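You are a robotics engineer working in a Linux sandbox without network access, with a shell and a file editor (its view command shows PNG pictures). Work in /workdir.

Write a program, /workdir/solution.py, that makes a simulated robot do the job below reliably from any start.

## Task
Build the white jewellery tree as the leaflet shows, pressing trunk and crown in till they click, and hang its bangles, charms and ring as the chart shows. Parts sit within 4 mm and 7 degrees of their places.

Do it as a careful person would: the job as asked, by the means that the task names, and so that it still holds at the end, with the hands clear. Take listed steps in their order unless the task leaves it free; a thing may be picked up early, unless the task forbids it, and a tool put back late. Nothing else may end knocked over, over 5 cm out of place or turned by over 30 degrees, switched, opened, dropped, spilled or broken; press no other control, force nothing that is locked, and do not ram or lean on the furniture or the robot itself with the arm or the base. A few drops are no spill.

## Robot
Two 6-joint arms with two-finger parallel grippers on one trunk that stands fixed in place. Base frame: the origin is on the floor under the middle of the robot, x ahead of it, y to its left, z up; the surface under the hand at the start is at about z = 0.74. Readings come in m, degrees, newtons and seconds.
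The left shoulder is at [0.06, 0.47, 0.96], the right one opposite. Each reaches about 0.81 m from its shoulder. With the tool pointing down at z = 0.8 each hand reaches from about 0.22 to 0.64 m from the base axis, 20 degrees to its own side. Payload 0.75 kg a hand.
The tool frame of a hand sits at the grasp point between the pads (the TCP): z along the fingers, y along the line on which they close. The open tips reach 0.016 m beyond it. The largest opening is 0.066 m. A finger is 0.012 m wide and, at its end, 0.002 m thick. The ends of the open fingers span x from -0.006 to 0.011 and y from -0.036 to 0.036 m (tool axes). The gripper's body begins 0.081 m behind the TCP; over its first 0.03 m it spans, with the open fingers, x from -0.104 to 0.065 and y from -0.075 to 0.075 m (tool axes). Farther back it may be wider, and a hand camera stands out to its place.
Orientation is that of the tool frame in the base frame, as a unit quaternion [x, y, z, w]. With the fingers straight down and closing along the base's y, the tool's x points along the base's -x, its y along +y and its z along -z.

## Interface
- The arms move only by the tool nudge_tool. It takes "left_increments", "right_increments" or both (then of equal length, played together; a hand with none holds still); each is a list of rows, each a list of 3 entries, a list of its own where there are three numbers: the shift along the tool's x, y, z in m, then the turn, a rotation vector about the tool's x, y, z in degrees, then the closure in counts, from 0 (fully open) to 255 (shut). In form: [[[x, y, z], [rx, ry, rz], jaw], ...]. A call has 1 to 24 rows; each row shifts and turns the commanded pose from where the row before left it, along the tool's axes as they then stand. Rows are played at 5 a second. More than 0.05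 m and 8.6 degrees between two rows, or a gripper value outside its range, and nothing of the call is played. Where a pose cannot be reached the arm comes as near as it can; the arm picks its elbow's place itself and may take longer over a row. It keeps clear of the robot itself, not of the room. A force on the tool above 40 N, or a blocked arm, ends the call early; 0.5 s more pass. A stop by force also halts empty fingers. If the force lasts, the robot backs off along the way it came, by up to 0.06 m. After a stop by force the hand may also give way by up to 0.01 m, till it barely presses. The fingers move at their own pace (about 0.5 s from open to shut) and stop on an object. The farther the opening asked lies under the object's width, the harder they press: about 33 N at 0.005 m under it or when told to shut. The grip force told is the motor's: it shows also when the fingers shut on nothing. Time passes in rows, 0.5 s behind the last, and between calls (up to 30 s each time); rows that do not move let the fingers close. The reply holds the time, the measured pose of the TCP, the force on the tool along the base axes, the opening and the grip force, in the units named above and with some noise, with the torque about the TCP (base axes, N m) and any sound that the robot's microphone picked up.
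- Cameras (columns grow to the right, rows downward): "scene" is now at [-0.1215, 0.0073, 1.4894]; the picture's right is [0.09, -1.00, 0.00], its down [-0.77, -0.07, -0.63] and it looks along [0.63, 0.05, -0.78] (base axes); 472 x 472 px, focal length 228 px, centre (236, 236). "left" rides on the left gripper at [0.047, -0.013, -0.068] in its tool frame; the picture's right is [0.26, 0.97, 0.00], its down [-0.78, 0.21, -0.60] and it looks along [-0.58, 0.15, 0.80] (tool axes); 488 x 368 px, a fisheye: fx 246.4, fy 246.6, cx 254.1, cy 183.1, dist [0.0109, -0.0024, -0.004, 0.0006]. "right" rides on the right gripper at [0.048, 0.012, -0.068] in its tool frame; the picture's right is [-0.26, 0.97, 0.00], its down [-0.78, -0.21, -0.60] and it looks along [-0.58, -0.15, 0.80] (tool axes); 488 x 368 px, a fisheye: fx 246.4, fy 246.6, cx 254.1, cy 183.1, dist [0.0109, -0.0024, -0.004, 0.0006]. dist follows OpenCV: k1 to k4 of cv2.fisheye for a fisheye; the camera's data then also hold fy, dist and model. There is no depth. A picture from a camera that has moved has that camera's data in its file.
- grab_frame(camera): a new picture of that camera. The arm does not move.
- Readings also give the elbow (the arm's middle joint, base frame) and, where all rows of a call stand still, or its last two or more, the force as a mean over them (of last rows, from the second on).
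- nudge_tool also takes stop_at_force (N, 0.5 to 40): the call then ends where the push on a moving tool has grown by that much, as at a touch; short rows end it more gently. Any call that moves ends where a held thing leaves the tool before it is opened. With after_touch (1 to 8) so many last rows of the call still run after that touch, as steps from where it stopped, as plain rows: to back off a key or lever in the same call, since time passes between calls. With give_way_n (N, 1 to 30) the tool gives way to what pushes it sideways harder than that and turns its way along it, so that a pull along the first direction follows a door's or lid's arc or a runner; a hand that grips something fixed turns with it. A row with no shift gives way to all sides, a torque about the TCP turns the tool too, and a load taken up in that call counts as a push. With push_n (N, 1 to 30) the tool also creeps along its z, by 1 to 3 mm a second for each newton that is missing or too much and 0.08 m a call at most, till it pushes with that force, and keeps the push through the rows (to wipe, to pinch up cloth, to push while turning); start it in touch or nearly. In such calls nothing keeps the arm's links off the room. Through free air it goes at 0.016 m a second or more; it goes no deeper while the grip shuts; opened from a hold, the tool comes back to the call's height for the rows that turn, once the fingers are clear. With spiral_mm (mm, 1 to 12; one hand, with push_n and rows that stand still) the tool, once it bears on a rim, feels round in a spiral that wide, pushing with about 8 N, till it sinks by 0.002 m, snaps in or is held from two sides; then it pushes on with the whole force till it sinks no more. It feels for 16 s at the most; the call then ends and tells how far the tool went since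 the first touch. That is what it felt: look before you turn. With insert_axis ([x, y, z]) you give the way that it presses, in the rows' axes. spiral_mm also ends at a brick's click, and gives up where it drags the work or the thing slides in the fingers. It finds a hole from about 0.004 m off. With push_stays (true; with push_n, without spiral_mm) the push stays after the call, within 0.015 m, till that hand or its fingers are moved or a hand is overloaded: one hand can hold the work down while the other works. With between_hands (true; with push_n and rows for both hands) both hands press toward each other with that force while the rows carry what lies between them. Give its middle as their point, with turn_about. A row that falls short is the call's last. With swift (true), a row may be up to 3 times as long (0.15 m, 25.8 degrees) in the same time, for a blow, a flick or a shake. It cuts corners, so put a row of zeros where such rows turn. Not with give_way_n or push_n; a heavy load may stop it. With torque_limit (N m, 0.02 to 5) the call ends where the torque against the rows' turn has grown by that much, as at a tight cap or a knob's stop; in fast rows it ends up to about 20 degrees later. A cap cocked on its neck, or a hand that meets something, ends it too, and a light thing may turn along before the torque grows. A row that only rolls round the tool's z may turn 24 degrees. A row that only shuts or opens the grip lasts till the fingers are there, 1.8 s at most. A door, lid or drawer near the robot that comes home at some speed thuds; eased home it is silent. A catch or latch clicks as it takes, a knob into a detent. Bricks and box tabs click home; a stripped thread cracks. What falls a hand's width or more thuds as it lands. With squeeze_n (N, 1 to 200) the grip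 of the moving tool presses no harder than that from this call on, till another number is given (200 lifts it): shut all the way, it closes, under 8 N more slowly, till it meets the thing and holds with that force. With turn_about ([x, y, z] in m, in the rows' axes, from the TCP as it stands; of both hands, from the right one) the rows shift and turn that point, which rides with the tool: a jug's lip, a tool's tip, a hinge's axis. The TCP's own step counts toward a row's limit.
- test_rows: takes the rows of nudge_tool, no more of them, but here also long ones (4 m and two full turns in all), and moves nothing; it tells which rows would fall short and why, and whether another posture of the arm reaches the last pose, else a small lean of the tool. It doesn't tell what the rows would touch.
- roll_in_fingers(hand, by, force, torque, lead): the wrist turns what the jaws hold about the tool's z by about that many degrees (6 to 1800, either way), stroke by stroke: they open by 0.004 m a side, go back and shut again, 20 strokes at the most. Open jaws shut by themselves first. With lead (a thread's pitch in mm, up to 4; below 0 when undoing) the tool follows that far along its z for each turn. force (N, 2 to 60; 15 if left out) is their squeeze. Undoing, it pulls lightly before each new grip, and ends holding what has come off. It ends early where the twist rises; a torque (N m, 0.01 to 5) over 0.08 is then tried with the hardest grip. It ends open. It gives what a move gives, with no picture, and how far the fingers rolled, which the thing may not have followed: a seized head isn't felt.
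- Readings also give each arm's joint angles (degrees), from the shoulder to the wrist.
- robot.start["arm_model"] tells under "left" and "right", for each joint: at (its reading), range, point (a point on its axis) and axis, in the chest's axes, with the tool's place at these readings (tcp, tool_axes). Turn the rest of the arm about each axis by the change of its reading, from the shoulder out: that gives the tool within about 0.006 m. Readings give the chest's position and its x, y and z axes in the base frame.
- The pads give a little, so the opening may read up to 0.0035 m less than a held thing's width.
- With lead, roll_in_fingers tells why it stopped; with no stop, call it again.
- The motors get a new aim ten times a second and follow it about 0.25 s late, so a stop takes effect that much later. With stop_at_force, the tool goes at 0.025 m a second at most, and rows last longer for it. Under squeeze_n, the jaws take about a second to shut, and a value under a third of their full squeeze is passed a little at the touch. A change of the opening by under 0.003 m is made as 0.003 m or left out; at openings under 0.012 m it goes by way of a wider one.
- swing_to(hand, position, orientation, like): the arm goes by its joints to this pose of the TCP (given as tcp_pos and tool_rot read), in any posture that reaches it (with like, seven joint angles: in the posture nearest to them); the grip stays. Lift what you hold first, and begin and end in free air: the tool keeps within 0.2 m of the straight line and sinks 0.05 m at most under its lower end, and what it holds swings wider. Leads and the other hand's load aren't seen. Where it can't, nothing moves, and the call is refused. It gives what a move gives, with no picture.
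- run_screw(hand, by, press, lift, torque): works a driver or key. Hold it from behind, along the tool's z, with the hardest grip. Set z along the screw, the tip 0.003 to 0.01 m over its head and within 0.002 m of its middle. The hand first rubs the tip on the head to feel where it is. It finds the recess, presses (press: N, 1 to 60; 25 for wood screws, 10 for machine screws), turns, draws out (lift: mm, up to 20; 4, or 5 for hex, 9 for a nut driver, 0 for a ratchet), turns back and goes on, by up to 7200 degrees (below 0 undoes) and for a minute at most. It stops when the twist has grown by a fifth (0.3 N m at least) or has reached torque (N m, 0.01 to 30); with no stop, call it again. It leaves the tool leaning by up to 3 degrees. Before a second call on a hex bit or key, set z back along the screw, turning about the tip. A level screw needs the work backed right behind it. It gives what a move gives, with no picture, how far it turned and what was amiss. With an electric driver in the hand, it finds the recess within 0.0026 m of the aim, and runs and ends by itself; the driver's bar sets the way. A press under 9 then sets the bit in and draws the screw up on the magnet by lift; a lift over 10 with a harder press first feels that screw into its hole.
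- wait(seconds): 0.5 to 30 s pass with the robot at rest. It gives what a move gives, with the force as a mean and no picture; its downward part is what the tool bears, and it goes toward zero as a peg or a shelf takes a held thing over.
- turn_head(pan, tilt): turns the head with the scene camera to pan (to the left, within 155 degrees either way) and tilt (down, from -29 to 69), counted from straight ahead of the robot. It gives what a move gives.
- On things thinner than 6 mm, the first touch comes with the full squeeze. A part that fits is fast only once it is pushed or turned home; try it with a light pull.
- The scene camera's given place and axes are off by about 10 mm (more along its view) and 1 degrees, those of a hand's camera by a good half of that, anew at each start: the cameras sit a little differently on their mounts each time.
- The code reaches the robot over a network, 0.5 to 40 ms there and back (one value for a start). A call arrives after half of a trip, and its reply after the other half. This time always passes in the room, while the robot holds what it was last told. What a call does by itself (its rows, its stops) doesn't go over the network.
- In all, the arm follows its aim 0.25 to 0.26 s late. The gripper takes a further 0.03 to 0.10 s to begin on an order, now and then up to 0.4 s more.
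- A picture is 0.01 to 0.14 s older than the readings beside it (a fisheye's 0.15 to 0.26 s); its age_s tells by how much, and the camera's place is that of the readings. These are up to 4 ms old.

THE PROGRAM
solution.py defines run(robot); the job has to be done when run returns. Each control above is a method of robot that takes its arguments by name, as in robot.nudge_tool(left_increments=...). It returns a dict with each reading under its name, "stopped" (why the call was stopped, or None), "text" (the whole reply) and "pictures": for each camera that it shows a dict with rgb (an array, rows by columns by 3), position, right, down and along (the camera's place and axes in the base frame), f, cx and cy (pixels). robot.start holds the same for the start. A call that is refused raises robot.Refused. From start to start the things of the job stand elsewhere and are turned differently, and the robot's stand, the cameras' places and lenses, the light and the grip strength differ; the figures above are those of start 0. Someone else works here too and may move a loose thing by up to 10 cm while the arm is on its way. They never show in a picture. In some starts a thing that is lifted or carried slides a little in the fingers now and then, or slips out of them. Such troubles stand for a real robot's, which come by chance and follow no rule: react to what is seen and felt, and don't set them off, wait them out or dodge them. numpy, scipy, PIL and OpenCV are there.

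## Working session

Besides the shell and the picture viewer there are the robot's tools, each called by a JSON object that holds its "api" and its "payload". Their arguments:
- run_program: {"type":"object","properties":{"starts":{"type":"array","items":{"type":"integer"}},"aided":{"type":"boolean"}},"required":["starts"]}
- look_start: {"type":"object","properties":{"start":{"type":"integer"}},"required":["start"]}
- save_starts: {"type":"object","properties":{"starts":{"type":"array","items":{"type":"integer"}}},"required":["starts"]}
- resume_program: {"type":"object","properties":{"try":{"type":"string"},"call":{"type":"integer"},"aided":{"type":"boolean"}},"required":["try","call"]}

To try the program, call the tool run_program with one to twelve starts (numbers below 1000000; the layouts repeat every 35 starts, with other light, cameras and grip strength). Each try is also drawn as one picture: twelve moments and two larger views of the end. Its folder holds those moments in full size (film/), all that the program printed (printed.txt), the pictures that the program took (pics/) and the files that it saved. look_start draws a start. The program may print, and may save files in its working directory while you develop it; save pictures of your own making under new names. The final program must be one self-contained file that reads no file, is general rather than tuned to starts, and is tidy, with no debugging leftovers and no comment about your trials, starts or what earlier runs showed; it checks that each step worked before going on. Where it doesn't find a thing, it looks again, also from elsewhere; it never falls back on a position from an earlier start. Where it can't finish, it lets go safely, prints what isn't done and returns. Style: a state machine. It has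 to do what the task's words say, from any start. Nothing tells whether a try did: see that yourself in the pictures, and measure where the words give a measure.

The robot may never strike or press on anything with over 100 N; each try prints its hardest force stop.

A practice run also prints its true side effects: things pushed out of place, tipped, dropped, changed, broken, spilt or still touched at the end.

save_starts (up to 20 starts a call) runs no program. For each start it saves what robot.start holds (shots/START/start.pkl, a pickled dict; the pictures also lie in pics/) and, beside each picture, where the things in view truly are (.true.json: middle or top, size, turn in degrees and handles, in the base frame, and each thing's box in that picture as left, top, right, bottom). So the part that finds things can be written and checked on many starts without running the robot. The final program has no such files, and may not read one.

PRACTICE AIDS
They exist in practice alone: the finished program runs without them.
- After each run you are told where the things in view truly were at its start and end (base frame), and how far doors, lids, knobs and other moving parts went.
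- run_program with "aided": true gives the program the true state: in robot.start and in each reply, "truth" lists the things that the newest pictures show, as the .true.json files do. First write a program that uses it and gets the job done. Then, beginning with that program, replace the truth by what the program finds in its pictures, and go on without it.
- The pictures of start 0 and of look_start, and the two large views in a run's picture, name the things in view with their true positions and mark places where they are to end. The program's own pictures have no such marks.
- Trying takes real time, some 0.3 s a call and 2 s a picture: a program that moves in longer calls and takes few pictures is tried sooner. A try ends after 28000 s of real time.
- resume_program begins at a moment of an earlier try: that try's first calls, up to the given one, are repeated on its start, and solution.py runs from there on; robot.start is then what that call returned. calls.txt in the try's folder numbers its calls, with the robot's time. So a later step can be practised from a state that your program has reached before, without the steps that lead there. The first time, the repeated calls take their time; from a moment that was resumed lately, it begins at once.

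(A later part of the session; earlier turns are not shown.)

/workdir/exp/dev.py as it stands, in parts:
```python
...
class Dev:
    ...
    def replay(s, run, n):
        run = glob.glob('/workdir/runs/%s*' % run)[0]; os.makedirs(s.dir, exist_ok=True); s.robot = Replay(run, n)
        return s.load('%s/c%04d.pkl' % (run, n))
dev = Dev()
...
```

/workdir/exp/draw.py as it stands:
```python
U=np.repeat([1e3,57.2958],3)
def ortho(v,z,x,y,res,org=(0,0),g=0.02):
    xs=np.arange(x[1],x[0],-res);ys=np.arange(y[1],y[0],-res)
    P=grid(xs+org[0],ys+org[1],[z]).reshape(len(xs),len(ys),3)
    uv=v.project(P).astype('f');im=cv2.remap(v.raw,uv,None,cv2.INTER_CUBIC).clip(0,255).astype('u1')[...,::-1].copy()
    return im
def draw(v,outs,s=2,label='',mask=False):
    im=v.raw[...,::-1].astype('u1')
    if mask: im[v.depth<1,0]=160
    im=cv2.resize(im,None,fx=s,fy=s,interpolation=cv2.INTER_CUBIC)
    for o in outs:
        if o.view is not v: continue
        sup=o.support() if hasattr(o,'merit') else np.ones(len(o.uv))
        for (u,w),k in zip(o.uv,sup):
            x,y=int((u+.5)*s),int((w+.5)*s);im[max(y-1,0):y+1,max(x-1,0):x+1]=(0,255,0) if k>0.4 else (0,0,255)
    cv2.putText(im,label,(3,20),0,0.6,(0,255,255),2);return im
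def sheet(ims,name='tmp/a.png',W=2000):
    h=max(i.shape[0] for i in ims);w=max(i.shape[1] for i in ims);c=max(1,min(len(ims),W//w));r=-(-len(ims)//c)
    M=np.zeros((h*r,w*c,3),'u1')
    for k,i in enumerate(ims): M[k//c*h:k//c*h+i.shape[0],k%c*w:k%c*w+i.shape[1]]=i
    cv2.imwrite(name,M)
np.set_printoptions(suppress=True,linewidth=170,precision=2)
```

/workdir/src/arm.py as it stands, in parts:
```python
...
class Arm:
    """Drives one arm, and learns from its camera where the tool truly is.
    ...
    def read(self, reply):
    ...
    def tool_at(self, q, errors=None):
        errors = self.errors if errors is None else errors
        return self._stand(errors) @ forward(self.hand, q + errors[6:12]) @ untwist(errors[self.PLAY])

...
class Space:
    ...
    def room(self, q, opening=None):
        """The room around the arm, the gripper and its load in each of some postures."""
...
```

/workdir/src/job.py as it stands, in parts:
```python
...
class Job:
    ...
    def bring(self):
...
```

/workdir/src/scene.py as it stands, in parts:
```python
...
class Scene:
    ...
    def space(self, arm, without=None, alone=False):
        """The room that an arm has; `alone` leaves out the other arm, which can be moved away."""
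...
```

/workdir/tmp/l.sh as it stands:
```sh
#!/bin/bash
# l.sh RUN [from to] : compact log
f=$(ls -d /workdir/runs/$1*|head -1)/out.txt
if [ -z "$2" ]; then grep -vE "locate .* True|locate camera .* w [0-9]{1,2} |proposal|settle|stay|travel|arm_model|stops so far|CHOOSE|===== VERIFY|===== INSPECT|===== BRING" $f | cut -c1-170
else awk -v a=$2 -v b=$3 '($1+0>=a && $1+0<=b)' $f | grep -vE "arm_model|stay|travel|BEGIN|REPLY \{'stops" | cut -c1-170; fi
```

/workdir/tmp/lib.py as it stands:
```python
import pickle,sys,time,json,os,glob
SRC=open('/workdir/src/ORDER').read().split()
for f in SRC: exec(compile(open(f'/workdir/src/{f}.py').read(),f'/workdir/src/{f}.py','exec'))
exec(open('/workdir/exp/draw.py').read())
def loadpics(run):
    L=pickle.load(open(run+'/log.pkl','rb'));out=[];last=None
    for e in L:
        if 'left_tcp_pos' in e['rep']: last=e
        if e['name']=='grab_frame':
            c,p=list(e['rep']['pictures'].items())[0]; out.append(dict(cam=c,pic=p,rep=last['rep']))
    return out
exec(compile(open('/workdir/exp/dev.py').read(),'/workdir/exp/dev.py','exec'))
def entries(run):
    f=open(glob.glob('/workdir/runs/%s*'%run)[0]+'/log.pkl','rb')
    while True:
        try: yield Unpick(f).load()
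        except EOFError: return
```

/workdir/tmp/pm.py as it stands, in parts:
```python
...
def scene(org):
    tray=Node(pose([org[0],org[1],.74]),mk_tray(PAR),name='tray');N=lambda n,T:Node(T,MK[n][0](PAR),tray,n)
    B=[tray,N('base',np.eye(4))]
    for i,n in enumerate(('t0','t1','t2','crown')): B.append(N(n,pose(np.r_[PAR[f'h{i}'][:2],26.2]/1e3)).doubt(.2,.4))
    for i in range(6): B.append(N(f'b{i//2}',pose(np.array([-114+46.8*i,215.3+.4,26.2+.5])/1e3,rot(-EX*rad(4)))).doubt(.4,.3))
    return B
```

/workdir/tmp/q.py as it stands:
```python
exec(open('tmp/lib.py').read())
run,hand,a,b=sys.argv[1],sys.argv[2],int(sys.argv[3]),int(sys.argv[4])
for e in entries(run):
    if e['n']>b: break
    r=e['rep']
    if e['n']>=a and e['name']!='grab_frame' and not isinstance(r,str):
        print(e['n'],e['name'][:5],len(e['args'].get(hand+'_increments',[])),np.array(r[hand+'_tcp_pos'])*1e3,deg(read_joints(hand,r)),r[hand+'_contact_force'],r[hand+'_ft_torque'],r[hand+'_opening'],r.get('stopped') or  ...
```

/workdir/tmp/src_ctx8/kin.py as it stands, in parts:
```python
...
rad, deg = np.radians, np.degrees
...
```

{"api": "run_program", "payload": {"starts": [36,39,42,43,48,52,53,55,56,59]}}

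```text
start 36: the program ran to its end; ended at 2922 s after 1742 calls; force stops 0; side effects: jt bangle red on the floor; picture: runs/024_start36/film.png
truly, at the start (base frame, m): long bough middle [0.341, 0.281, 0.789], turned 90.0 degrees; purple resin bangle middle [0.575, -0.215, 0.783], turned 0.0 degrees; long bough middle [0.388, 0.281, 0.789], turned 90.0 degrees; teal resin bangle middle [0.575, -0.267, 0.783], turned 0.0 degrees; medium bough middle [0.435, 0.272, 0.789], turned 90.0 degrees; red resin bangle middle [0.575, -0.319, 0.783], turned 0.0 degrees; medium bough middle [0.482, 0.272, 0.789], turned 90.0 degrees; yellow resin bangle middle [0.483, -0.215, 0.783], turned 0.0 degrees; short bough middle [0.528, 0.263, 0.79], turned 90.0 degrees; blue resin bangle middle [0.483, -0.267, 0.783], turned 0.0 degrees; short bough middle [0.575, 0.263, 0.79], turned 90.0 degrees; orange resin bangle middle [0.483, -0.319, 0.783], turned 0.0 degrees; heart hoop charm middle [0.393, -0.3, 0.781], turned 0.0 degrees; square hoop charm middle [0.393, -0.345, 0.781], turned 0.0 degrees; ring spur middle [0.68, 0.061, 0.77], turned -52.0 degrees; green resin ring middle [0.298, -0.303, 0.756], turned -179.0 degrees
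truly, at the end (base frame, m): long bough middle [0.571, -0.084, 0.869], turned -62.0 degrees; purple resin bangle middle [0.579, -0.098, 0.843], turned 29.0 degrees; long bough middle [0.474, 0.099, 0.869], turned 118.0 degrees; teal resin bangle middle [0.467, 0.111, 0.844], turned 27.0 degrees; medium bough middle [0.486, -0.079, 0.945], turned -112.0 degrees; medium bough middle [0.56, 0.095, 0.945], turned 68.0 degrees; yellow resin bangle middle [0.56, 0.099, 0.92], turned -8.0 degrees; short bough middle [0.56, -0.069, 1.006], turned -64.0 degrees; blue resin bangle middle [0.483, -0.267, 0.784], turned 0.0 degrees; short bough middle [0.486, 0.084, 1.006], turned 116.0 degrees; orange resin bangle middle [0.483, -0.319, 0.784], turned 0.0 degrees; heart hoop charm middle [0.393, -0.3, 0.781], turned 0.0 degrees; square hoop charm middle [0.393, -0.345, 0.781], turned 0.0 degrees; ring spur middle [0.468, 0.003, 0.788], turned 5.0 degrees; green resin ring middle [0.468, 0.002, 0.785], turned -116.0 degrees; long trunk piece middle [0.523, 0.008, 0.81], turned -86.0 degrees
insert: the long right bough has turned too far in the fingers
bring: something has fallen
survey: the red bangle is nowhere to be seen
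survey: the red bangle is nowhere to be seen
survey: the red bangle is nowhere to be seen
survey: the red bangle is nowhere to be seen
survey: the red bangle is nowhere to be seen
survey: the red bangle is nowhere to be seen
survey: the red bangle is nowhere to be seen

start 39: the program ran to its end; ended at 2798 s after 1869 calls; force stops 0; side effects: none; picture: runs/024_start39/film.png
truly, at the start (base frame, m): long bough middle [0.391, 0.331, 0.789], turned 90.0 degrees; purple resin bangle middle [0.625, -0.165, 0.783], turned 0.0 degrees; long bough middle [0.438, 0.331, 0.789], turned 90.0 degrees; teal resin bangle middle [0.625, -0.217, 0.783], turned 0.0 degrees; medium bough middle [0.485, 0.322, 0.789], turned 90.0 degrees; red resin bangle middle [0.625, -0.269, 0.783], turned 0.0 degrees; medium bough middle [0.532, 0.322, 0.789], turned 90.0 degrees; yellow resin bangle middle [0.533, -0.165, 0.783], turned 0.0 degrees; short bough middle [0.578, 0.313, 0.79], turned 90.0 degrees; blue resin bangle middle [0.533, -0.217, 0.783], turned 0.0 degrees; short bough middle [0.625, 0.313, 0.79], turned 90.0 degrees; orange resin bangle middle [0.533, -0.269, 0.783], turned 0.0 degrees; heart hoop charm middle [0.443, -0.25, 0.781], turned 0.0 degrees; square hoop charm middle [0.443, -0.295, 0.781], turned 0.0 degrees; ring spur middle [0.656, -0.006, 0.781], turned -102.0 degrees; green resin ring middle [0.533, -0.114, 0.756], turned -126.0 degrees
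truly, at the end (base frame, m): long bough middle [0.6, -0.046, 0.869], turned -66.0 degrees; purple resin bangle middle [0.606, -0.056, 0.844], turned 22.0 degrees; long bough middle [0.519, 0.145, 0.869], turned 114.0 degrees; teal resin bangle middle [0.512, 0.16, 0.844], turned 57.0 degrees; medium bough middle [0.517, -0.034, 0.945], turned -116.0 degrees; red resin bangle middle [0.516, -0.039, 0.92], turned -25.0 degrees; medium bough middle [0.603, 0.134, 0.945], turned 64.0 degrees; yellow resin bangle middle [0.603, 0.139, 0.92], turned -31.0 degrees; short bough middle [0.592, -0.029, 1.005], turned -68.0 degrees; blue resin bangle middle [0.592, -0.028, 0.98], turned 22.0 degrees; short bough middle [0.528, 0.129, 1.005], turned 112.0 degrees; orange resin bangle middle [0.528, 0.128, 0.98], turned 38.0 degrees; heart hoop charm middle [0.534, 0.009, 1.035], turned -31.0 degrees; square hoop charm middle [0.585, 0.091, 1.035], turned -32.0 degrees; ring spur middle [0.389, 0.069, 0.782], turned 178.0 degrees; green resin ring middle [0.372, -0.103, 0.756], turned -29.0 degrees
insert: the spur does not go in
insert: the spur has turned too far in the fingers
set_down: the spur had to be put down
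pick: no hand can take the spur
pick: no hand can take the spur
draw: the short left bough does not come out
pick: no hand can take the spur

start 42: the program ran to its end; ended at 454 s after 236 calls; force stops 0; side effects: none; picture: runs/024_start42/film.png
truly, at the start (base frame, m): long bough middle [0.391, 0.281, 0.789], turned 90.0 degrees; purple resin bangle middle [0.625, -0.215, 0.783], turned 0.0 degrees; long bough middle [0.438, 0.281, 0.789], turned 90.0 degrees; teal resin bangle middle [0.625, -0.267, 0.783], turned 0.0 degrees; medium bough middle [0.485, 0.272, 0.789], turned 90.0 degrees; red resin bangle middle [0.625, -0.319, 0.783], turned 0.0 degrees; medium bough middle [0.532, 0.272, 0.789], turned 90.0 degrees; yellow resin bangle middle [0.533, -0.215, 0.783], turned 0.0 degrees; short bough middle [0.578, 0.263, 0.79], turned 90.0 degrees; blue resin bangle middle [0.533, -0.267, 0.783], turned 0.0 degrees; short bough middle [0.625, 0.263, 0.79], turned 90.0 degrees; orange resin bangle middle [0.533, -0.319, 0.783], turned 0.0 degrees; heart hoop charm middle [0.443, -0.3, 0.781], turned 0.0 degrees; square hoop charm middle [0.443, -0.345, 0.781], turned 0.0 degrees; ring spur middle [0.45, -0.07, 0.781], turned -6.0 degrees; green resin ring middle [0.322, -0.076, 0.745], turned -14.0 degrees
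truly, at the end (base frame, m): long bough middle [0.391, 0.281, 0.789], turned 90.0 degrees; purple resin bangle middle [0.625, -0.215, 0.783], turned 0.0 degrees; long bough middle [0.438, 0.281, 0.789], turned 90.0 degrees; teal resin bangle middle [0.625, -0.267, 0.783], turned 0.0 degrees; medium bough middle [0.485, 0.272, 0.789], turned 90.0 degrees; red resin bangle middle [0.625, -0.319, 0.783], turned 0.0 degrees; medium bough middle [0.532, 0.272, 0.789], turned 90.0 degrees; yellow resin bangle middle [0.533, -0.215, 0.783], turned 0.0 degrees; short bough middle [0.578, 0.263, 0.79], turned 90.0 degrees; blue resin bangle middle [0.533, -0.267, 0.783], turned 0.0 degrees; short bough middle [0.625, 0.263, 0.79], turned 90.0 degrees; orange resin bangle middle [0.533, -0.319, 0.783], turned 0.0 degrees; heart hoop charm middle [0.443, -0.3, 0.781], turned 0.0 degrees; square hoop charm middle [0.443, -0.345, 0.781], turned 0.0 degrees; ring spur middle [0.505, 0.0, 0.788], turned 0.0 degrees; green resin ring middle [0.505, -0.002, 0.785], turned 60.0 degrees
pick: no hand can take the long trunk
pick: no hand can take the long trunk
pick: no hand can take the long trunk
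pick: no hand can take the long trunk
pick: no hand can take the long trunk
pick: no hand can take the long trunk

start 43: the program ran to its end; ended at 2259 s after 1479 calls; force stops 0; side effects: none; picture: runs/024_start43/film.png
truly, at the start (base frame, m): long bough middle [0.441, 0.331, 0.789], turned 90.0 degrees; purple resin bangle middle [0.675, -0.165, 0.783], turned 0.0 degrees; long bough middle [0.488, 0.331, 0.789], turned 90.0 degrees; teal resin bangle middle [0.675, -0.217, 0.783], turned 0.0 degrees; medium bough middle [0.535, 0.322, 0.789], turned 90.0 degrees; red resin bangle middle [0.675, -0.269, 0.783], turned 0.0 degrees; medium bough middle [0.582, 0.322, 0.789], turned 90.0 degrees; yellow resin bangle middle [0.583, -0.165, 0.783], turned 0.0 degrees; short bough middle [0.628, 0.313, 0.79], turned 90.0 degrees; blue resin bangle middle [0.583, -0.217, 0.783], turned 0.0 degrees; short bough middle [0.675, 0.313, 0.79], turned 90.0 degrees; orange resin bangle middle [0.583, -0.269, 0.783], turned 0.0 degrees; heart hoop charm middle [0.493, -0.25, 0.781], turned 0.0 degrees; square hoop charm middle [0.493, -0.295, 0.781], turned 0.0 degrees; ring spur middle [0.64, 0.2, 0.781], turned -170.0 degrees; green resin ring middle [0.366, -0.155, 0.745], turned 134.0 degrees
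truly, at the end (base frame, m): long bough middle [0.651, -0.046, 0.869], turned -66.0 degrees; purple resin bangle middle [0.657, -0.058, 0.844], turned 23.0 degrees; long bough middle [0.569, 0.145, 0.869], turned 114.0 degrees; teal resin bangle middle [0.562, 0.158, 0.843], turned -150.0 degrees; medium bough middle [0.567, -0.035, 0.945], turned -117.0 degrees; red resin bangle middle [0.565, -0.04, 0.919], turned -11.0 degrees; medium bough middle [0.654, 0.134, 0.945], turned 63.0 degrees; yellow resin bangle middle [0.655, 0.138, 0.92], turned -30.0 degrees; short bough middle [0.642, -0.029, 1.005], turned -68.0 degrees; blue resin bangle middle [0.641, -0.028, 0.98], turned 23.0 degrees; short bough middle [0.579, 0.129, 1.005], turned 112.0 degrees; orange resin bangle middle [0.578, 0.13, 0.98], turned 54.0 degrees; heart hoop charm middle [0.585, 0.007, 1.035], turned -31.0 degrees; square hoop charm middle [0.635, 0.09, 1.035], turned 143.0 degrees; ring spur middle [0.555, 0.05, 0.788], turned 176.0 degrees; green resin ring middle [0.553, 0.049, 0.785], turned -172.0 degrees
pick: the right arm is held up
The tree is built and hung.

start 48: the program ran to its end; ended at 2437 s after 1564 calls; force stops 0; side effects: none; picture: runs/024_start48/film.png
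truly, at the start (base frame, m): long bough middle [0.391, 0.231, 0.789], turned 90.0 degrees; purple resin bangle middle [0.625, -0.265, 0.783], turned 0.0 degrees; long bough middle [0.438, 0.231, 0.789], turned 90.0 degrees; teal resin bangle middle [0.625, -0.317, 0.783], turned 0.0 degrees; medium bough middle [0.485, 0.222, 0.789], turned 90.0 degrees; red resin bangle middle [0.625, -0.369, 0.783], turned 0.0 degrees; medium bough middle [0.532, 0.222, 0.789], turned 90.0 degrees; yellow resin bangle middle [0.533, -0.265, 0.783], turned 0.0 degrees; short bough middle [0.578, 0.213, 0.79], turned 90.0 degrees; blue resin bangle middle [0.533, -0.317, 0.783], turned 0.0 degrees; short bough middle [0.625, 0.213, 0.79], turned 90.0 degrees; orange resin bangle middle [0.533, -0.369, 0.783], turned 0.0 degrees; ring spur middle [0.683, 0.151, 0.77], turned 174.0 degrees; green resin ring middle [0.632, -0.149, 0.756], turned -97.0 degrees; long trunk piece middle [0.39, 0.08, 0.804], turned -90.0 degrees; medium trunk piece middle [0.39, -0.03, 0.797], turned -90.0 degrees
truly, at the end (base frame, m): long bough middle [0.603, -0.144, 0.869], turned -66.0 degrees; purple resin bangle middle [0.609, -0.156, 0.844], turned 24.0 degrees; long bough middle [0.52, 0.046, 0.869], turned 114.0 degrees; teal resin bangle middle [0.513, 0.058, 0.844], turned 24.0 degrees; medium bough middle [0.52, -0.134, 0.945], turned -115.0 degrees; red resin bangle middle [0.518, -0.14, 0.92], turned -24.0 degrees; medium bough middle [0.603, 0.036, 0.945], turned 65.0 degrees; yellow resin bangle middle [0.603, 0.04, 0.92], turned -4.0 degrees; short bough middle [0.595, -0.127, 1.005], turned -67.0 degrees; blue resin bangle middle [0.595, -0.126, 0.98], turned 20.0 degrees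; short bough middle [0.528, 0.029, 1.005], turned 113.0 degrees; orange resin bangle middle [0.528, 0.027, 0.98], turned 23.0 degrees; heart hoop charm middle [0.537, -0.091, 1.035], turned -15.0 degrees; square hoop charm middle [0.585, -0.008, 1.035], turned 149.0 degrees; ring spur middle [0.506, -0.049, 0.788], turned -179.0 degrees; green resin ring middle [0.508, -0.049, 0.785], turned 86.0 degrees
pick: the short trunk is not where it was
survey: the spur is nowhere to be seen
The tree is built and hung.

start 52: the program ran to its end; ended at 2240 s after 1379 calls; force stops 0; side effects: none; picture: runs/024_start52/film.png
truly, at the start (base frame, m): long bough middle [0.341, 0.281, 0.789], turned 90.0 degrees; purple resin bangle middle [0.575, -0.215, 0.783], turned 0.0 degrees; long bough middle [0.388, 0.281, 0.789], turned 90.0 degrees; teal resin bangle middle [0.575, -0.267, 0.783], turned 0.0 degrees; medium bough middle [0.435, 0.272, 0.789], turned 90.0 degrees; red resin bangle middle [0.575, -0.319, 0.783], turned 0.0 degrees; medium bough middle [0.482, 0.272, 0.789], turned 90.0 degrees; yellow resin bangle middle [0.483, -0.215, 0.783], turned 0.0 degrees; short bough middle [0.528, 0.263, 0.79], turned 90.0 degrees; blue resin bangle middle [0.483, -0.267, 0.783], turned 0.0 degrees; short bough middle [0.575, 0.263, 0.79], turned 90.0 degrees; orange resin bangle middle [0.483, -0.319, 0.783], turned 0.0 degrees; heart hoop charm middle [0.393, -0.3, 0.781], turned 0.0 degrees; square hoop charm middle [0.393, -0.345, 0.781], turned 0.0 degrees; ring spur middle [0.63, 0.301, 0.77], turned -72.0 degrees; green resin ring middle [0.458, -0.399, 0.745], turned -15.0 degrees
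truly, at the end (base frame, m): long bough middle [0.551, -0.096, 0.869], turned -67.0 degrees; purple resin bangle middle [0.557, -0.109, 0.844], turned 24.0 degrees; long bough middle [0.47, 0.095, 0.869], turned 113.0 degrees; teal resin bangle middle [0.464, 0.108, 0.844], turned 21.0 degrees; medium bough middle [0.467, -0.085, 0.945], turned -116.0 degrees; red resin bangle middle [0.466, -0.091, 0.919], turned -26.0 degrees; medium bough middle [0.553, 0.084, 0.945], turned 64.0 degrees; yellow resin bangle middle [0.554, 0.088, 0.92], turned -12.0 degrees; short bough middle [0.542, -0.079, 1.005], turned -68.0 degrees; blue resin bangle middle [0.542, -0.078, 0.98], turned 21.0 degrees; short bough middle [0.479, 0.078, 1.005], turned 112.0 degrees; orange resin bangle middle [0.48, 0.076, 0.98], turned 23.0 degrees; heart hoop charm middle [0.485, -0.041, 1.035], turned -17.0 degrees; square hoop charm middle [0.536, 0.042, 1.035], turned -3.0 degrees; ring spur middle [0.456, -0.001, 0.788], turned -91.0 degrees; green resin ring middle [0.455, -0.002, 0.785], turned 170.0 degrees
pick: the left arm has fallen short
The tree is built and hung.

start 53: the program ran to its end; ended at 2161 s after 1444 calls; force stops 0; side effects: none; picture: runs/024_start53/film.png
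truly, at the start (base frame, m): long bough middle [0.391, 0.331, 0.789], turned 90.0 degrees; purple resin bangle middle [0.625, -0.165, 0.783], turned 0.0 degrees; long bough middle [0.438, 0.331, 0.789], turned 90.0 degrees; teal resin bangle middle [0.625, -0.217, 0.783], turned 0.0 degrees; medium bough middle [0.485, 0.322, 0.789], turned 90.0 degrees; red resin bangle middle [0.625, -0.269, 0.783], turned 0.0 degrees; medium bough middle [0.532, 0.322, 0.789], turned 90.0 degrees; yellow resin bangle middle [0.533, -0.165, 0.783], turned 0.0 degrees; short bough middle [0.578, 0.313, 0.79], turned 90.0 degrees; blue resin bangle middle [0.533, -0.217, 0.783], turned 0.0 degrees; short bough middle [0.625, 0.313, 0.79], turned 90.0 degrees; orange resin bangle middle [0.533, -0.269, 0.783], turned 0.0 degrees; ring spur middle [0.313, 0.215, 0.77], turned -57.0 degrees; green resin ring middle [0.404, -0.004, 0.756], turned 88.0 degrees; long trunk piece middle [0.446, 0.1, 0.772], turned -85.0 degrees; medium trunk piece middle [0.314, 0.335, 0.754], turned 109.0 degrees
truly, at the end (base frame, m): long bough middle [0.601, -0.045, 0.869], turned -66.0 degrees; purple resin bangle middle [0.608, -0.057, 0.844], turned 24.0 degrees; long bough middle [0.519, 0.145, 0.869], turned 114.0 degrees; teal resin bangle middle [0.512, 0.159, 0.844], turned 52.0 degrees; medium bough middle [0.518, -0.035, 0.945], turned -115.0 degrees; red resin bangle middle [0.517, -0.04, 0.92], turned -25.0 degrees; medium bough middle [0.602, 0.135, 0.945], turned 65.0 degrees; yellow resin bangle middle [0.603, 0.14, 0.919], turned 161.0 degrees; short bough middle [0.593, -0.028, 1.005], turned -67.0 degrees; blue resin bangle middle [0.593, -0.027, 0.98], turned 22.0 degrees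; short bough middle [0.527, 0.129, 1.005], turned 113.0 degrees; orange resin bangle middle [0.527, 0.128, 0.98], turned 39.0 degrees; heart hoop charm middle [0.535, 0.009, 1.035], turned -31.0 degrees; square hoop charm middle [0.585, 0.093, 1.035], turned 149.0 degrees; long trunk piece middle [0.56, 0.05, 0.81], turned 90.0 degrees; medium trunk piece middle [0.56, 0.05, 0.893], turned 91.0 degrees
The tree is built and hung.

start 55: the program ran to its end; ended at 2039 s after 1396 calls; force stops 0; side effects: none; picture: runs/024_start55/film.png
truly, at the start (base frame, m): long bough middle [0.341, 0.281, 0.789], turned 90.0 degrees; purple resin bangle middle [0.575, -0.215, 0.783], turned 0.0 degrees; long bough middle [0.388, 0.281, 0.789], turned 90.0 degrees; teal resin bangle middle [0.575, -0.267, 0.783], turned 0.0 degrees; medium bough middle [0.435, 0.272, 0.789], turned 90.0 degrees; red resin bangle middle [0.575, -0.319, 0.783], turned 0.0 degrees; medium bough middle [0.482, 0.272, 0.789], turned 90.0 degrees; yellow resin bangle middle [0.483, -0.215, 0.783], turned 0.0 degrees; short bough middle [0.528, 0.263, 0.79], turned 90.0 degrees; blue resin bangle middle [0.483, -0.267, 0.783], turned 0.0 degrees; short bough middle [0.575, 0.263, 0.79], turned 90.0 degrees; orange resin bangle middle [0.483, -0.319, 0.783], turned 0.0 degrees; heart hoop charm middle [0.393, -0.3, 0.781], turned 0.0 degrees; square hoop charm middle [0.393, -0.345, 0.781], turned 0.0 degrees; green resin ring middle [0.27, -0.103, 0.745], turned 6.0 degrees; long trunk piece middle [0.307, 0.131, 0.771], turned -74.0 degrees
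truly, at the end (base frame, m): long bough middle [0.551, -0.096, 0.869], turned -67.0 degrees; purple resin bangle middle [0.557, -0.107, 0.844], turned 21.0 degrees; long bough middle [0.471, 0.096, 0.869], turned 113.0 degrees; teal resin bangle middle [0.463, 0.111, 0.843], turned 25.0 degrees; medium bough middle [0.468, -0.084, 0.945], turned -116.0 degrees; red resin bangle middle [0.467, -0.089, 0.919], turned -26.0 degrees; medium bough middle [0.555, 0.084, 0.945], turned 64.0 degrees; yellow resin bangle middle [0.556, 0.09, 0.92], turned 137.0 degrees; short bough middle [0.543, -0.079, 1.005], turned -68.0 degrees; blue resin bangle middle [0.542, -0.077, 0.98], turned 22.0 degrees; short bough middle [0.48, 0.079, 1.005], turned 112.0 degrees; orange resin bangle middle [0.481, 0.077, 0.98], turned 24.0 degrees; heart hoop charm middle [0.485, -0.043, 1.035], turned -16.0 degrees; square hoop charm middle [0.537, 0.042, 1.035], turned 149.0 degrees; ring spur middle [0.456, 0.001, 0.788], turned 90.0 degrees; green resin ring middle [0.454, 0.001, 0.785], turned 78.0 degrees
The tree is built and hung.

start 56: the program ran to its end; ended at 2302 s after 1408 calls; force stops 0; side effects: none; picture: runs/024_start56/film.png
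truly, at the start (base frame, m): long bough middle [0.391, 0.231, 0.789], turned 90.0 degrees; purple resin bangle middle [0.625, -0.265, 0.783], turned 0.0 degrees; long bough middle [0.438, 0.231, 0.789], turned 90.0 degrees; teal resin bangle middle [0.625, -0.317, 0.783], turned 0.0 degrees; medium bough middle [0.485, 0.222, 0.789], turned 90.0 degrees; red resin bangle middle [0.625, -0.369, 0.783], turned 0.0 degrees; medium bough middle [0.532, 0.222, 0.789], turned 90.0 degrees; yellow resin bangle middle [0.533, -0.265, 0.783], turned 0.0 degrees; short bough middle [0.578, 0.213, 0.79], turned 90.0 degrees; blue resin bangle middle [0.533, -0.317, 0.783], turned 0.0 degrees; short bough middle [0.625, 0.213, 0.79], turned 90.0 degrees; orange resin bangle middle [0.533, -0.369, 0.783], turned 0.0 degrees; heart hoop charm middle [0.443, -0.35, 0.781], turned 0.0 degrees; square hoop charm middle [0.443, -0.395, 0.781], turned 0.0 degrees; ring spur middle [0.532, 0.112, 0.781], turned -123.0 degrees; long trunk piece middle [0.339, 0.078, 0.765], turned -75.0 degrees
truly, at the end (base frame, m): long bough middle [0.604, -0.14, 0.869], turned -64.0 degrees; purple resin bangle middle [0.611, -0.152, 0.844], turned 25.0 degrees; long bough middle [0.515, 0.047, 0.869], turned 116.0 degrees; teal resin bangle middle [0.508, 0.059, 0.844], turned 26.0 degrees; medium bough middle [0.521, -0.133, 0.945], turned -113.0 degrees; red resin bangle middle [0.52, -0.139, 0.919], turned -23.0 degrees; medium bough middle [0.598, 0.04, 0.945], turned 67.0 degrees; yellow resin bangle middle [0.598, 0.045, 0.92], turned -9.0 degrees; short bough middle [0.595, -0.123, 1.005], turned -65.0 degrees; blue resin bangle middle [0.594, -0.122, 0.98], turned 28.0 degrees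; short bough middle [0.523, 0.031, 1.005], turned 115.0 degrees; orange resin bangle middle [0.524, 0.03, 0.98], turned 20.0 degrees; heart hoop charm middle [0.536, -0.09, 1.035], turned -14.0 degrees; square hoop charm middle [0.582, -0.004, 1.035], turned 152.0 degrees; ring spur middle [0.504, -0.048, 0.788], turned -88.0 degrees; green resin ring middle [0.505, -0.048, 0.785], turned 41.0 degrees
The tree is built and hung.

start 59: the program ran to its end; ended at 2738 s after 1641 calls; force stops 0; side effects: none; picture: runs/024_start59/film.png
truly, at the start (base frame, m): long bough middle [0.391, 0.181, 0.789], turned 90.0 degrees; purple resin bangle middle [0.625, -0.315, 0.783], turned 0.0 degrees; long bough middle [0.438, 0.181, 0.789], turned 90.0 degrees; teal resin bangle middle [0.625, -0.367, 0.783], turned 0.0 degrees; medium bough middle [0.485, 0.172, 0.789], turned 90.0 degrees; red resin bangle middle [0.625, -0.419, 0.783], turned 0.0 degrees; medium bough middle [0.532, 0.172, 0.789], turned 90.0 degrees; yellow resin bangle middle [0.533, -0.315, 0.783], turned 0.0 degrees; short bough middle [0.578, 0.163, 0.79], turned 90.0 degrees; blue resin bangle middle [0.533, -0.367, 0.783], turned 0.0 degrees; short bough middle [0.625, 0.163, 0.79], turned 90.0 degrees; orange resin bangle middle [0.533, -0.419, 0.783], turned 0.0 degrees; heart hoop charm middle [0.443, -0.4, 0.781], turned 0.0 degrees; square hoop charm middle [0.443, -0.445, 0.781], turned 0.0 degrees; ring spur middle [0.528, 0.053, 0.781], turned 88.0 degrees; green resin ring middle [0.443, -0.178, 0.756], turned 175.0 degrees
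truly, at the end (base frame, m): long bough middle [0.601, -0.195, 0.869], turned -66.0 degrees; purple resin bangle middle [0.608, -0.207, 0.844], turned 25.0 degrees; long bough middle [0.519, -0.005, 0.869], turned 114.0 degrees; teal resin bangle middle [0.513, 0.007, 0.844], turned 22.0 degrees; medium bough middle [0.518, -0.185, 0.945], turned -116.0 degrees; red resin bangle middle [0.517, -0.19, 0.919], turned -25.0 degrees; medium bough middle [0.602, -0.016, 0.945], turned 64.0 degrees; yellow resin bangle middle [0.603, -0.012, 0.92], turned -16.0 degrees; short bough middle [0.592, -0.179, 1.005], turned -68.0 degrees; blue resin bangle middle [0.591, -0.178, 0.98], turned 25.0 degrees; short bough middle [0.528, -0.021, 1.005], turned 112.0 degrees; orange resin bangle middle [0.53, -0.023, 0.98], turned 22.0 degrees; heart hoop charm middle [0.536, -0.14, 1.035], turned -17.0 degrees; square hoop charm middle [0.585, -0.059, 1.035], turned 144.0 degrees; ring spur middle [0.505, -0.1, 0.788], turned -1.0 degrees; green resin ring middle [0.504, -0.1, 0.785], turned -160.0 degrees
pick: the medium trunk is not where it was
survey: the medium trunk is nowhere to be seen
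pick: the square charm is not where it was
pick: the green ring is not where it was
The tree is built and hung.
```

```bash
cd /workdir
for s in 36 39 42 43 48 52 59; do echo "-- $s"; grep -E "SETBACK" runs/024_start$s/out.txt | cut -c1-110 | head -6; done; grep -h "end wall" runs/024*/out.txt | tr '\n' ';'
```

```text
-- 36
 449  652.7 SETBACK INSERT the long right bough has turned too far in the fingers
1354 2005.9 SETBACK BRING something has fallen
1427 2169.4 SETBACK SURVEY the red bangle is nowhere to be seen
1476 2283.6 SETBACK SURVEY the red bangle is nowhere to be seen
1537 2423.4 SETBACK SURVEY the red bangle is nowhere to be seen
1580 2519.9 SETBACK SURVEY the red bangle is nowhere to be seen
-- 39
 177  254.6 SETBACK INSERT the spur does not go in
 231  315.8 SETBACK INSERT the spur has turned too far in the fingers
 254  369.0 SETBACK SET_DOWN the spur had to be put down
 296  464.5 SETBACK PICK no hand can take the spur
 305  486.7 SETBACK PICK no hand can take the spur
1267 1841.9 SETBACK DRAW the short left bough does not come out
-- 42
  66  155.7 SETBACK PICK no hand can take the long trunk
  85  193.1 SETBACK PICK no hand can take the long trunk
  93  213.7 SETBACK PICK no hand can take the long trunk
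 209  392.0 SETBACK PICK no hand can take the long trunk
 228  431.1 SETBACK PICK no hand can take the long trunk
 236  453.7 SETBACK PICK no hand can take the long trunk
-- 43
1071 1595.8 SETBACK PICK the right arm is held up
-- 48
 236  357.0 SETBACK PICK the short trunk is not where it was
 935 1371.9 SETBACK SURVEY the spur is nowhere to be seen
-- 52
 713 1183.7 SETBACK PICK the left arm has fallen short
-- 59
 132  241.7 SETBACK PICK the medium trunk is not where it was
 204  404.2 SETBACK SURVEY the medium trunk is nowhere to be seen
1262 2099.6 SETBACK PICK the square charm is not where it was
1553 2590.1 SETBACK PICK the green ring is not where it was
1742 2922.4 end wall 3417 cpu 248;1869 2797.7 end wall 3659 cpu 282; 236  453.7 end wall 454 cpu 49;1479 2259.2 end wall 2710 cpu 209;1564 2437.5 end wall 2804 cpu 239;1379 2240.0 end wall 2681 cpu 241;1444 2161.2 end wall 2635 cpu 189;1396 2038.7 end wall 2496 cpu 197;1408 2302.4 end wall 2696 cpu 229;1641 2737.9 end wall 3162 cpu 283;
```

```bash
cd /workdir; tmp/l.sh 024_start36 1300 1356 | grep -v "locate camera\|settle" | cut -c1-165 | tail -42
```

```text
1304 1933.4 vantage right 13.8
1308 1943.1 ===== HANG yellow bangle wall 2699 cpu 182 mem 229
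1310 1943.1 locate yellow bangle blur 0.8 share 0.43 w 92 True  [ 0.46  2.17 -0.39  0.61 -0.13 -2.92] [0.3  0.2  0.09 0.27 0.16 0.99] | 0.49/159
1310 1943.1 slid [-0.62 -0.33 -0.42  0.14 -2.92 -0.61]
1310 1943.1 at [ 0.79 76.81 42.62]
1314 1945.6 locate yellow bangle blur 0.7 share 0.47 w 90 True  [-0.06  1.13 -0.17 -0.41 -0.7  -1.52] [0.27 0.17 0.09 0.26 0.16 0.98] | 0.49/160
1314 1945.6 slid [-0.33  0.2   0.05  0.7  -4.43  0.42]
1314 1945.6 at [ 1.69 75.34 46.42]
1317 1947.8 locate yellow bangle blur 0.8 share 0.42 w 94 True  [-0.19  0.44 -0.18 -0.36 -0.74 -0.59] [0.27 0.17 0.1  0.26 0.17 0.98] | 0.43/107
1317 1947.8 slid [-0.14  0.21  0.18  0.74 -5.01  0.38]
1317 1947.8 at [ 1.87 43.58 44.95]
1320 1950.6 locate yellow bangle blur 0.8 share 0.46 w 86 True  [ 0.3  -0.11 -0.32  0.33 -0.41  0.15] [0.26 0.17 0.1  0.28 0.18 0.98] | 0.52/177
1320 1950.6 slid [ 0.05 -0.1  -0.3   0.41 -4.87 -0.32]
1320 1950.6 at [-0.5  -0.81 19.26]
1323 1954.2 ===== RELEASE yellow bangle wall 2722 cpu 183 mem 229
1328 1960.5 ===== VERIFY yellow bangle wall 2727 cpu 183 mem 229
1330 1960.5 locate yellow bangle blur 7.2 share 0.57 w 105 True  [ 0.48 -0.6   0.14 -0.47 -0.4  -0.  ] [0.28 0.29 0.23 0.23 0.2  8.  ] |
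1330 1960.5 VERIFY yellow bangle True True [ 0.48 -0.14 -0.6 ] [ 0.48 -0.6   0.14 -0.47 -0.4  -0.  ]
1330 1960.5 ===== CHOOSE yellow bangle wall 2728 cpu 184 mem 229
1330 1960.5 ===== PICK red bangle wall 2728 cpu 184 mem 229
1330 1960.5 plan right (0.3, 0) home
1333 1972.4 locate red bangle blur 2.0 share 0.49 w 48 True  [-0.02  1.35 -0.01  0.37  0.16 -0.  ] [0.33 0.69 0.18 0.36 0.25 2.24] |
1335 1974.3 locate red bangle blur 2.4 share 0.48 w 54 True  [-0.6   1.48 -0.07  0.74  0.2   0.  ] [0.25 0.57 0.15 0.27 0.21 2.45] |
1338 1978.2 grip right 0.0112 0.012 28.3 [-15.75  27.28   0.  ]
1338 1978.2 ===== DRAW red bangle wall 2741 cpu 186 mem 229
1340 1981.2 rose [ 0.53 -0.29 42.23] [-0.5, -0.7, -1.3]
1340 1981.2 ===== INSPECT red bangle wall 2744 cpu 186 mem 229
1343 1986.7 vantage left 0.8
1349 1993.2 locate red bangle blur 5.4 share 0.56 w 146 True  [ 0.65 -1.63  0.91 -1.3   0.59 -0.27] [0.17 0.3  0.09 0.17 0.21 2.89] |
1349 1993.2 slid [-0.12  0.44  1.75 -0.83 -0.27 -1.17]
1349 1993.2 place cost 0.2
1349 1993.2 ===== BRING red bangle wall 2756 cpu 187 mem 229
1353 2005.2 REPLY {'stopped': 'stopped in row 12 (right hand): the held thing left the tool; the commanded pose is now the measured one', 'heard': 'thud, thud', 'sto
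1354 2005.9 SETBACK BRING something has fallen
1354 2005.9 ===== RECOVER red bangle wall 2767 cpu 187 mem 229
1356 2008.5 vantage left 4.4
```

```bash
cd /workdir; export OMP_NUM_THREADS=1 OPENBLAS_NUM_THREADS=1; python3 tmp/q.py 024_start36 right 1340 1355 | cut -c1-200; cat > tmp/r3.py <<'E'
exec(open('tmp/lib.py').read())
np.set_printoptions(suppress=True,precision=1,linewidth=200)
job=dev.replay('024_start36',1349);arm=job.holder;sp=job.scene.space(arm)
orig=Arm.travel
def tr(s,path,**k):
    for a,b in itertools.pairwise([s.q]+list(path)):
        for q in np.linspace(a,b,6)[1:]:
            T=s.tool_at(q);print(s.hand,deg(q).round(),(T@job.part.local)[:3,3]*1e3,sp.room(q[None])*1e3)
    return orig(s,path,**k)
Arm.travel=tr
try: job.bring()
except Exception as e: print(e)
E
python3 tmp/r3.py | cut -c1-150
```

```text
1340 nudge 2 [ 564.7 -311.1  865.7] [ 21.12  24.93 100.31 156.71 -25.21  38.81] [-0.5, -0.7, -1.3] [0.21, -0.19, 0.06] 0.0112 
1341 nudge 2 [ 566.4 -282.7  871.4] [ 22.69  23.93 104.99 147.42 -12.1   54.52] [8.6, 4.3, -2.8] [-0.1, 0.16, -0.13] 0.0112 
1342 swing 0 [ 539.9 -223.6  879.6] [ 24.89  22.58 111.83 131.7    8.3   79.2 ] [7.7, 3.4, -4.6] [-0.2, 0.08, -0.16] 0.0112 
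1343 nudge 14 [ 367.6 -128.1  892.7] [ 29.62  19.79 126.13 107.69  49.72 121.31] [-1.8, 0.0, 0.5] [-0.11, -0.02, 0.0] 0.0112 
1344 nudge 0 [ 367.7 -128.   892.8] [ 29.62  19.79 126.11 107.69  49.72 121.32] [-0.6, -0.3, -0.9] [-0.09, 0.02, 0.04] 0.0112 
1345 swing 0 [ 367.8 -128.   892.9] [ 29.62  19.75 126.12 107.69  49.7  121.32] [-0.3, 0.0, 0.3] [-0.07, 0.0, 0.01] 0.0112 
1346 nudge 0 [ 367.9 -127.9  893.1] [ 29.62  19.74 126.11 107.71  49.73 121.33] [0.0, 0.0, -0.6] [-0.06, -0.01, 0.05] 0.0112 
1347 nudge 0 [ 368.  -127.9  893.2] [ 29.61  19.74 126.1  107.71  49.73 121.33] [-0.5, -0.4, -0.7] [-0.04, -0.02, 0.06] 0.0112 
1350 nudge 0 [ 368.1 -127.9  893.5] [ 29.61  19.71 126.09 107.72  49.72 121.32] [-0.6, -0.4, 0.2] [-0.05, 0.0, 0.04] 0.0112 
1351 swing 0 [ 368.1 -127.9  893.6] [ 29.61  19.7  126.09 107.72  49.73 121.32] [0.3, 0.0, 0.2] [-0.05, -0.02, 0.01] 0.0112 
1352 nudge 0 [ 368.2 -127.9  893.7] [ 29.6   19.71 126.05 107.7   49.73 121.33] [0.6, -0.1, -0.8] [-0.06, -0.02, 0.0] 0.0112 
1353 nudge 24 [ 251.  -162.7  847.3] [ 41.2   18.8  115.42  37.79  59.41 121.22] [-3.4, -3.6, -0.5] [0.11, -0.2, -0.13] 0.0 stopped in row 12 (right hand): the held thing left the tool; the commanded 
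1354 swing 0 [ 251.  -162.6  847.4] [ 41.2   18.8  115.41  37.81  59.42 120.9 ] [1.0, 2.1, -0.2] [-0.02, 0.2, 0.01] 0.0 
1355 nudge 4 [ 251.1 -162.6  847.4] [ 41.2   18.78 115.41  37.79  59.39 120.9 ] [1.4, 0.2, -0.3] [0.0, 0.16, 0.05] 0.0 
left [ 53.  18. 109. -43. -22. -78.] [402.1 -39.3 959.9] [-11.5]
left [ 51.   7. 113. -36. -18. -67.] [ 421.6    6.3 1026.8] [30.]
left [ 48.  -4. 118. -28. -14. -56.] [ 429.    58.4 1083. ] [30.]
left [ 46. -15. 123. -21. -10. -45.] [ 425.2  112.8 1127.5] [30.]
left [ 43. -26. 128. -13.  -6. -34.] [ 411.5  166.1 1160.2] [30.]
left [ 33. -25. 121. -11.  11. -27.] [ 467.1  240.2 1141.5] [30.]
left [ 24. -23. 115.  -8.  28. -20.] [ 492.1  322.  1125.5] [30.]
left [ 14. -22. 108.  -5.  45. -13.] [ 487.8  400.4 1114.4] [30.]
left [  4. -21. 102.  -3.  63.  -7.] [ 459.1  467.  1110.3] [30.]
left [ -6. -20.  95.   0.  80.   0.] [ 412.8  516.8 1114.8] [30.]
1352 2001.6 stay left [ -6. -20.  95.   0.  80.   0.] [-0.   0.   0.1  0.1 -0.  -0.2] [-1.  1. -1.] [-0.2  0.  -0.9] miss 0.8
right [ 32.  20. 123.  90.  52. 121.] [337.4 -74.1 862.5] [23.7]
right [ 35.  19. 121.  73.  55. 121.] [290.6 -80.1 847. ] [30.]
right [ 38.  19. 118.  55.  57. 121.] [ 258.8 -102.3  828.5] [30.]
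right [ 41.  19. 116.  38.  60. 121.] [ 246.8 -135.3  811.3] [30.]
right [ 44.  19. 113.  21.  62. 121.] [ 256.5 -171.9  800.6] [28.4]
right [ 47.  19. 112.  17.  64. 122.] [ 248.1 -171.1  801.3] [29.]
right [ 50.  19. 110.  14.  66. 123.] [ 241.  -170.6  802.4] [30.]
right [ 53.  20. 109.  10.  68. 124.] [ 235.2 -170.1  804.2] [30.]
right [ 56.  20. 108.   6.  70. 125.] [ 230.5 -169.2  806.5] [28.4]
right [ 59.  20. 106.   3.  72. 126.] [ 226.9 -168.   809.6] [25.9]
right [ 60.  22. 104. -14.  74. 126.] [ 278.9 -193.   812.8] [19.]
right [ 62.  24. 102. -31.  76. 127.] [ 335.2 -204.3  831.6] [11.3]
right [ 63.  25. 100. -47.  78. 127.] [ 389.4 -199.9  865.1] [11.1]
right [ 65.  27.  98. -64.  80. 127.] [ 434.7 -179.8  910.9] [7.6]
right [ 66.  28.  96. -80.  83. 127.] [ 465.3 -145.7  965.6] [2.]
1353 2005.2 REPLY {'stopped': 'stopped in row 12 (right hand): the held thing left the tool; the commanded pose is now the measured one', 'heard': 'th
something has fallen
```

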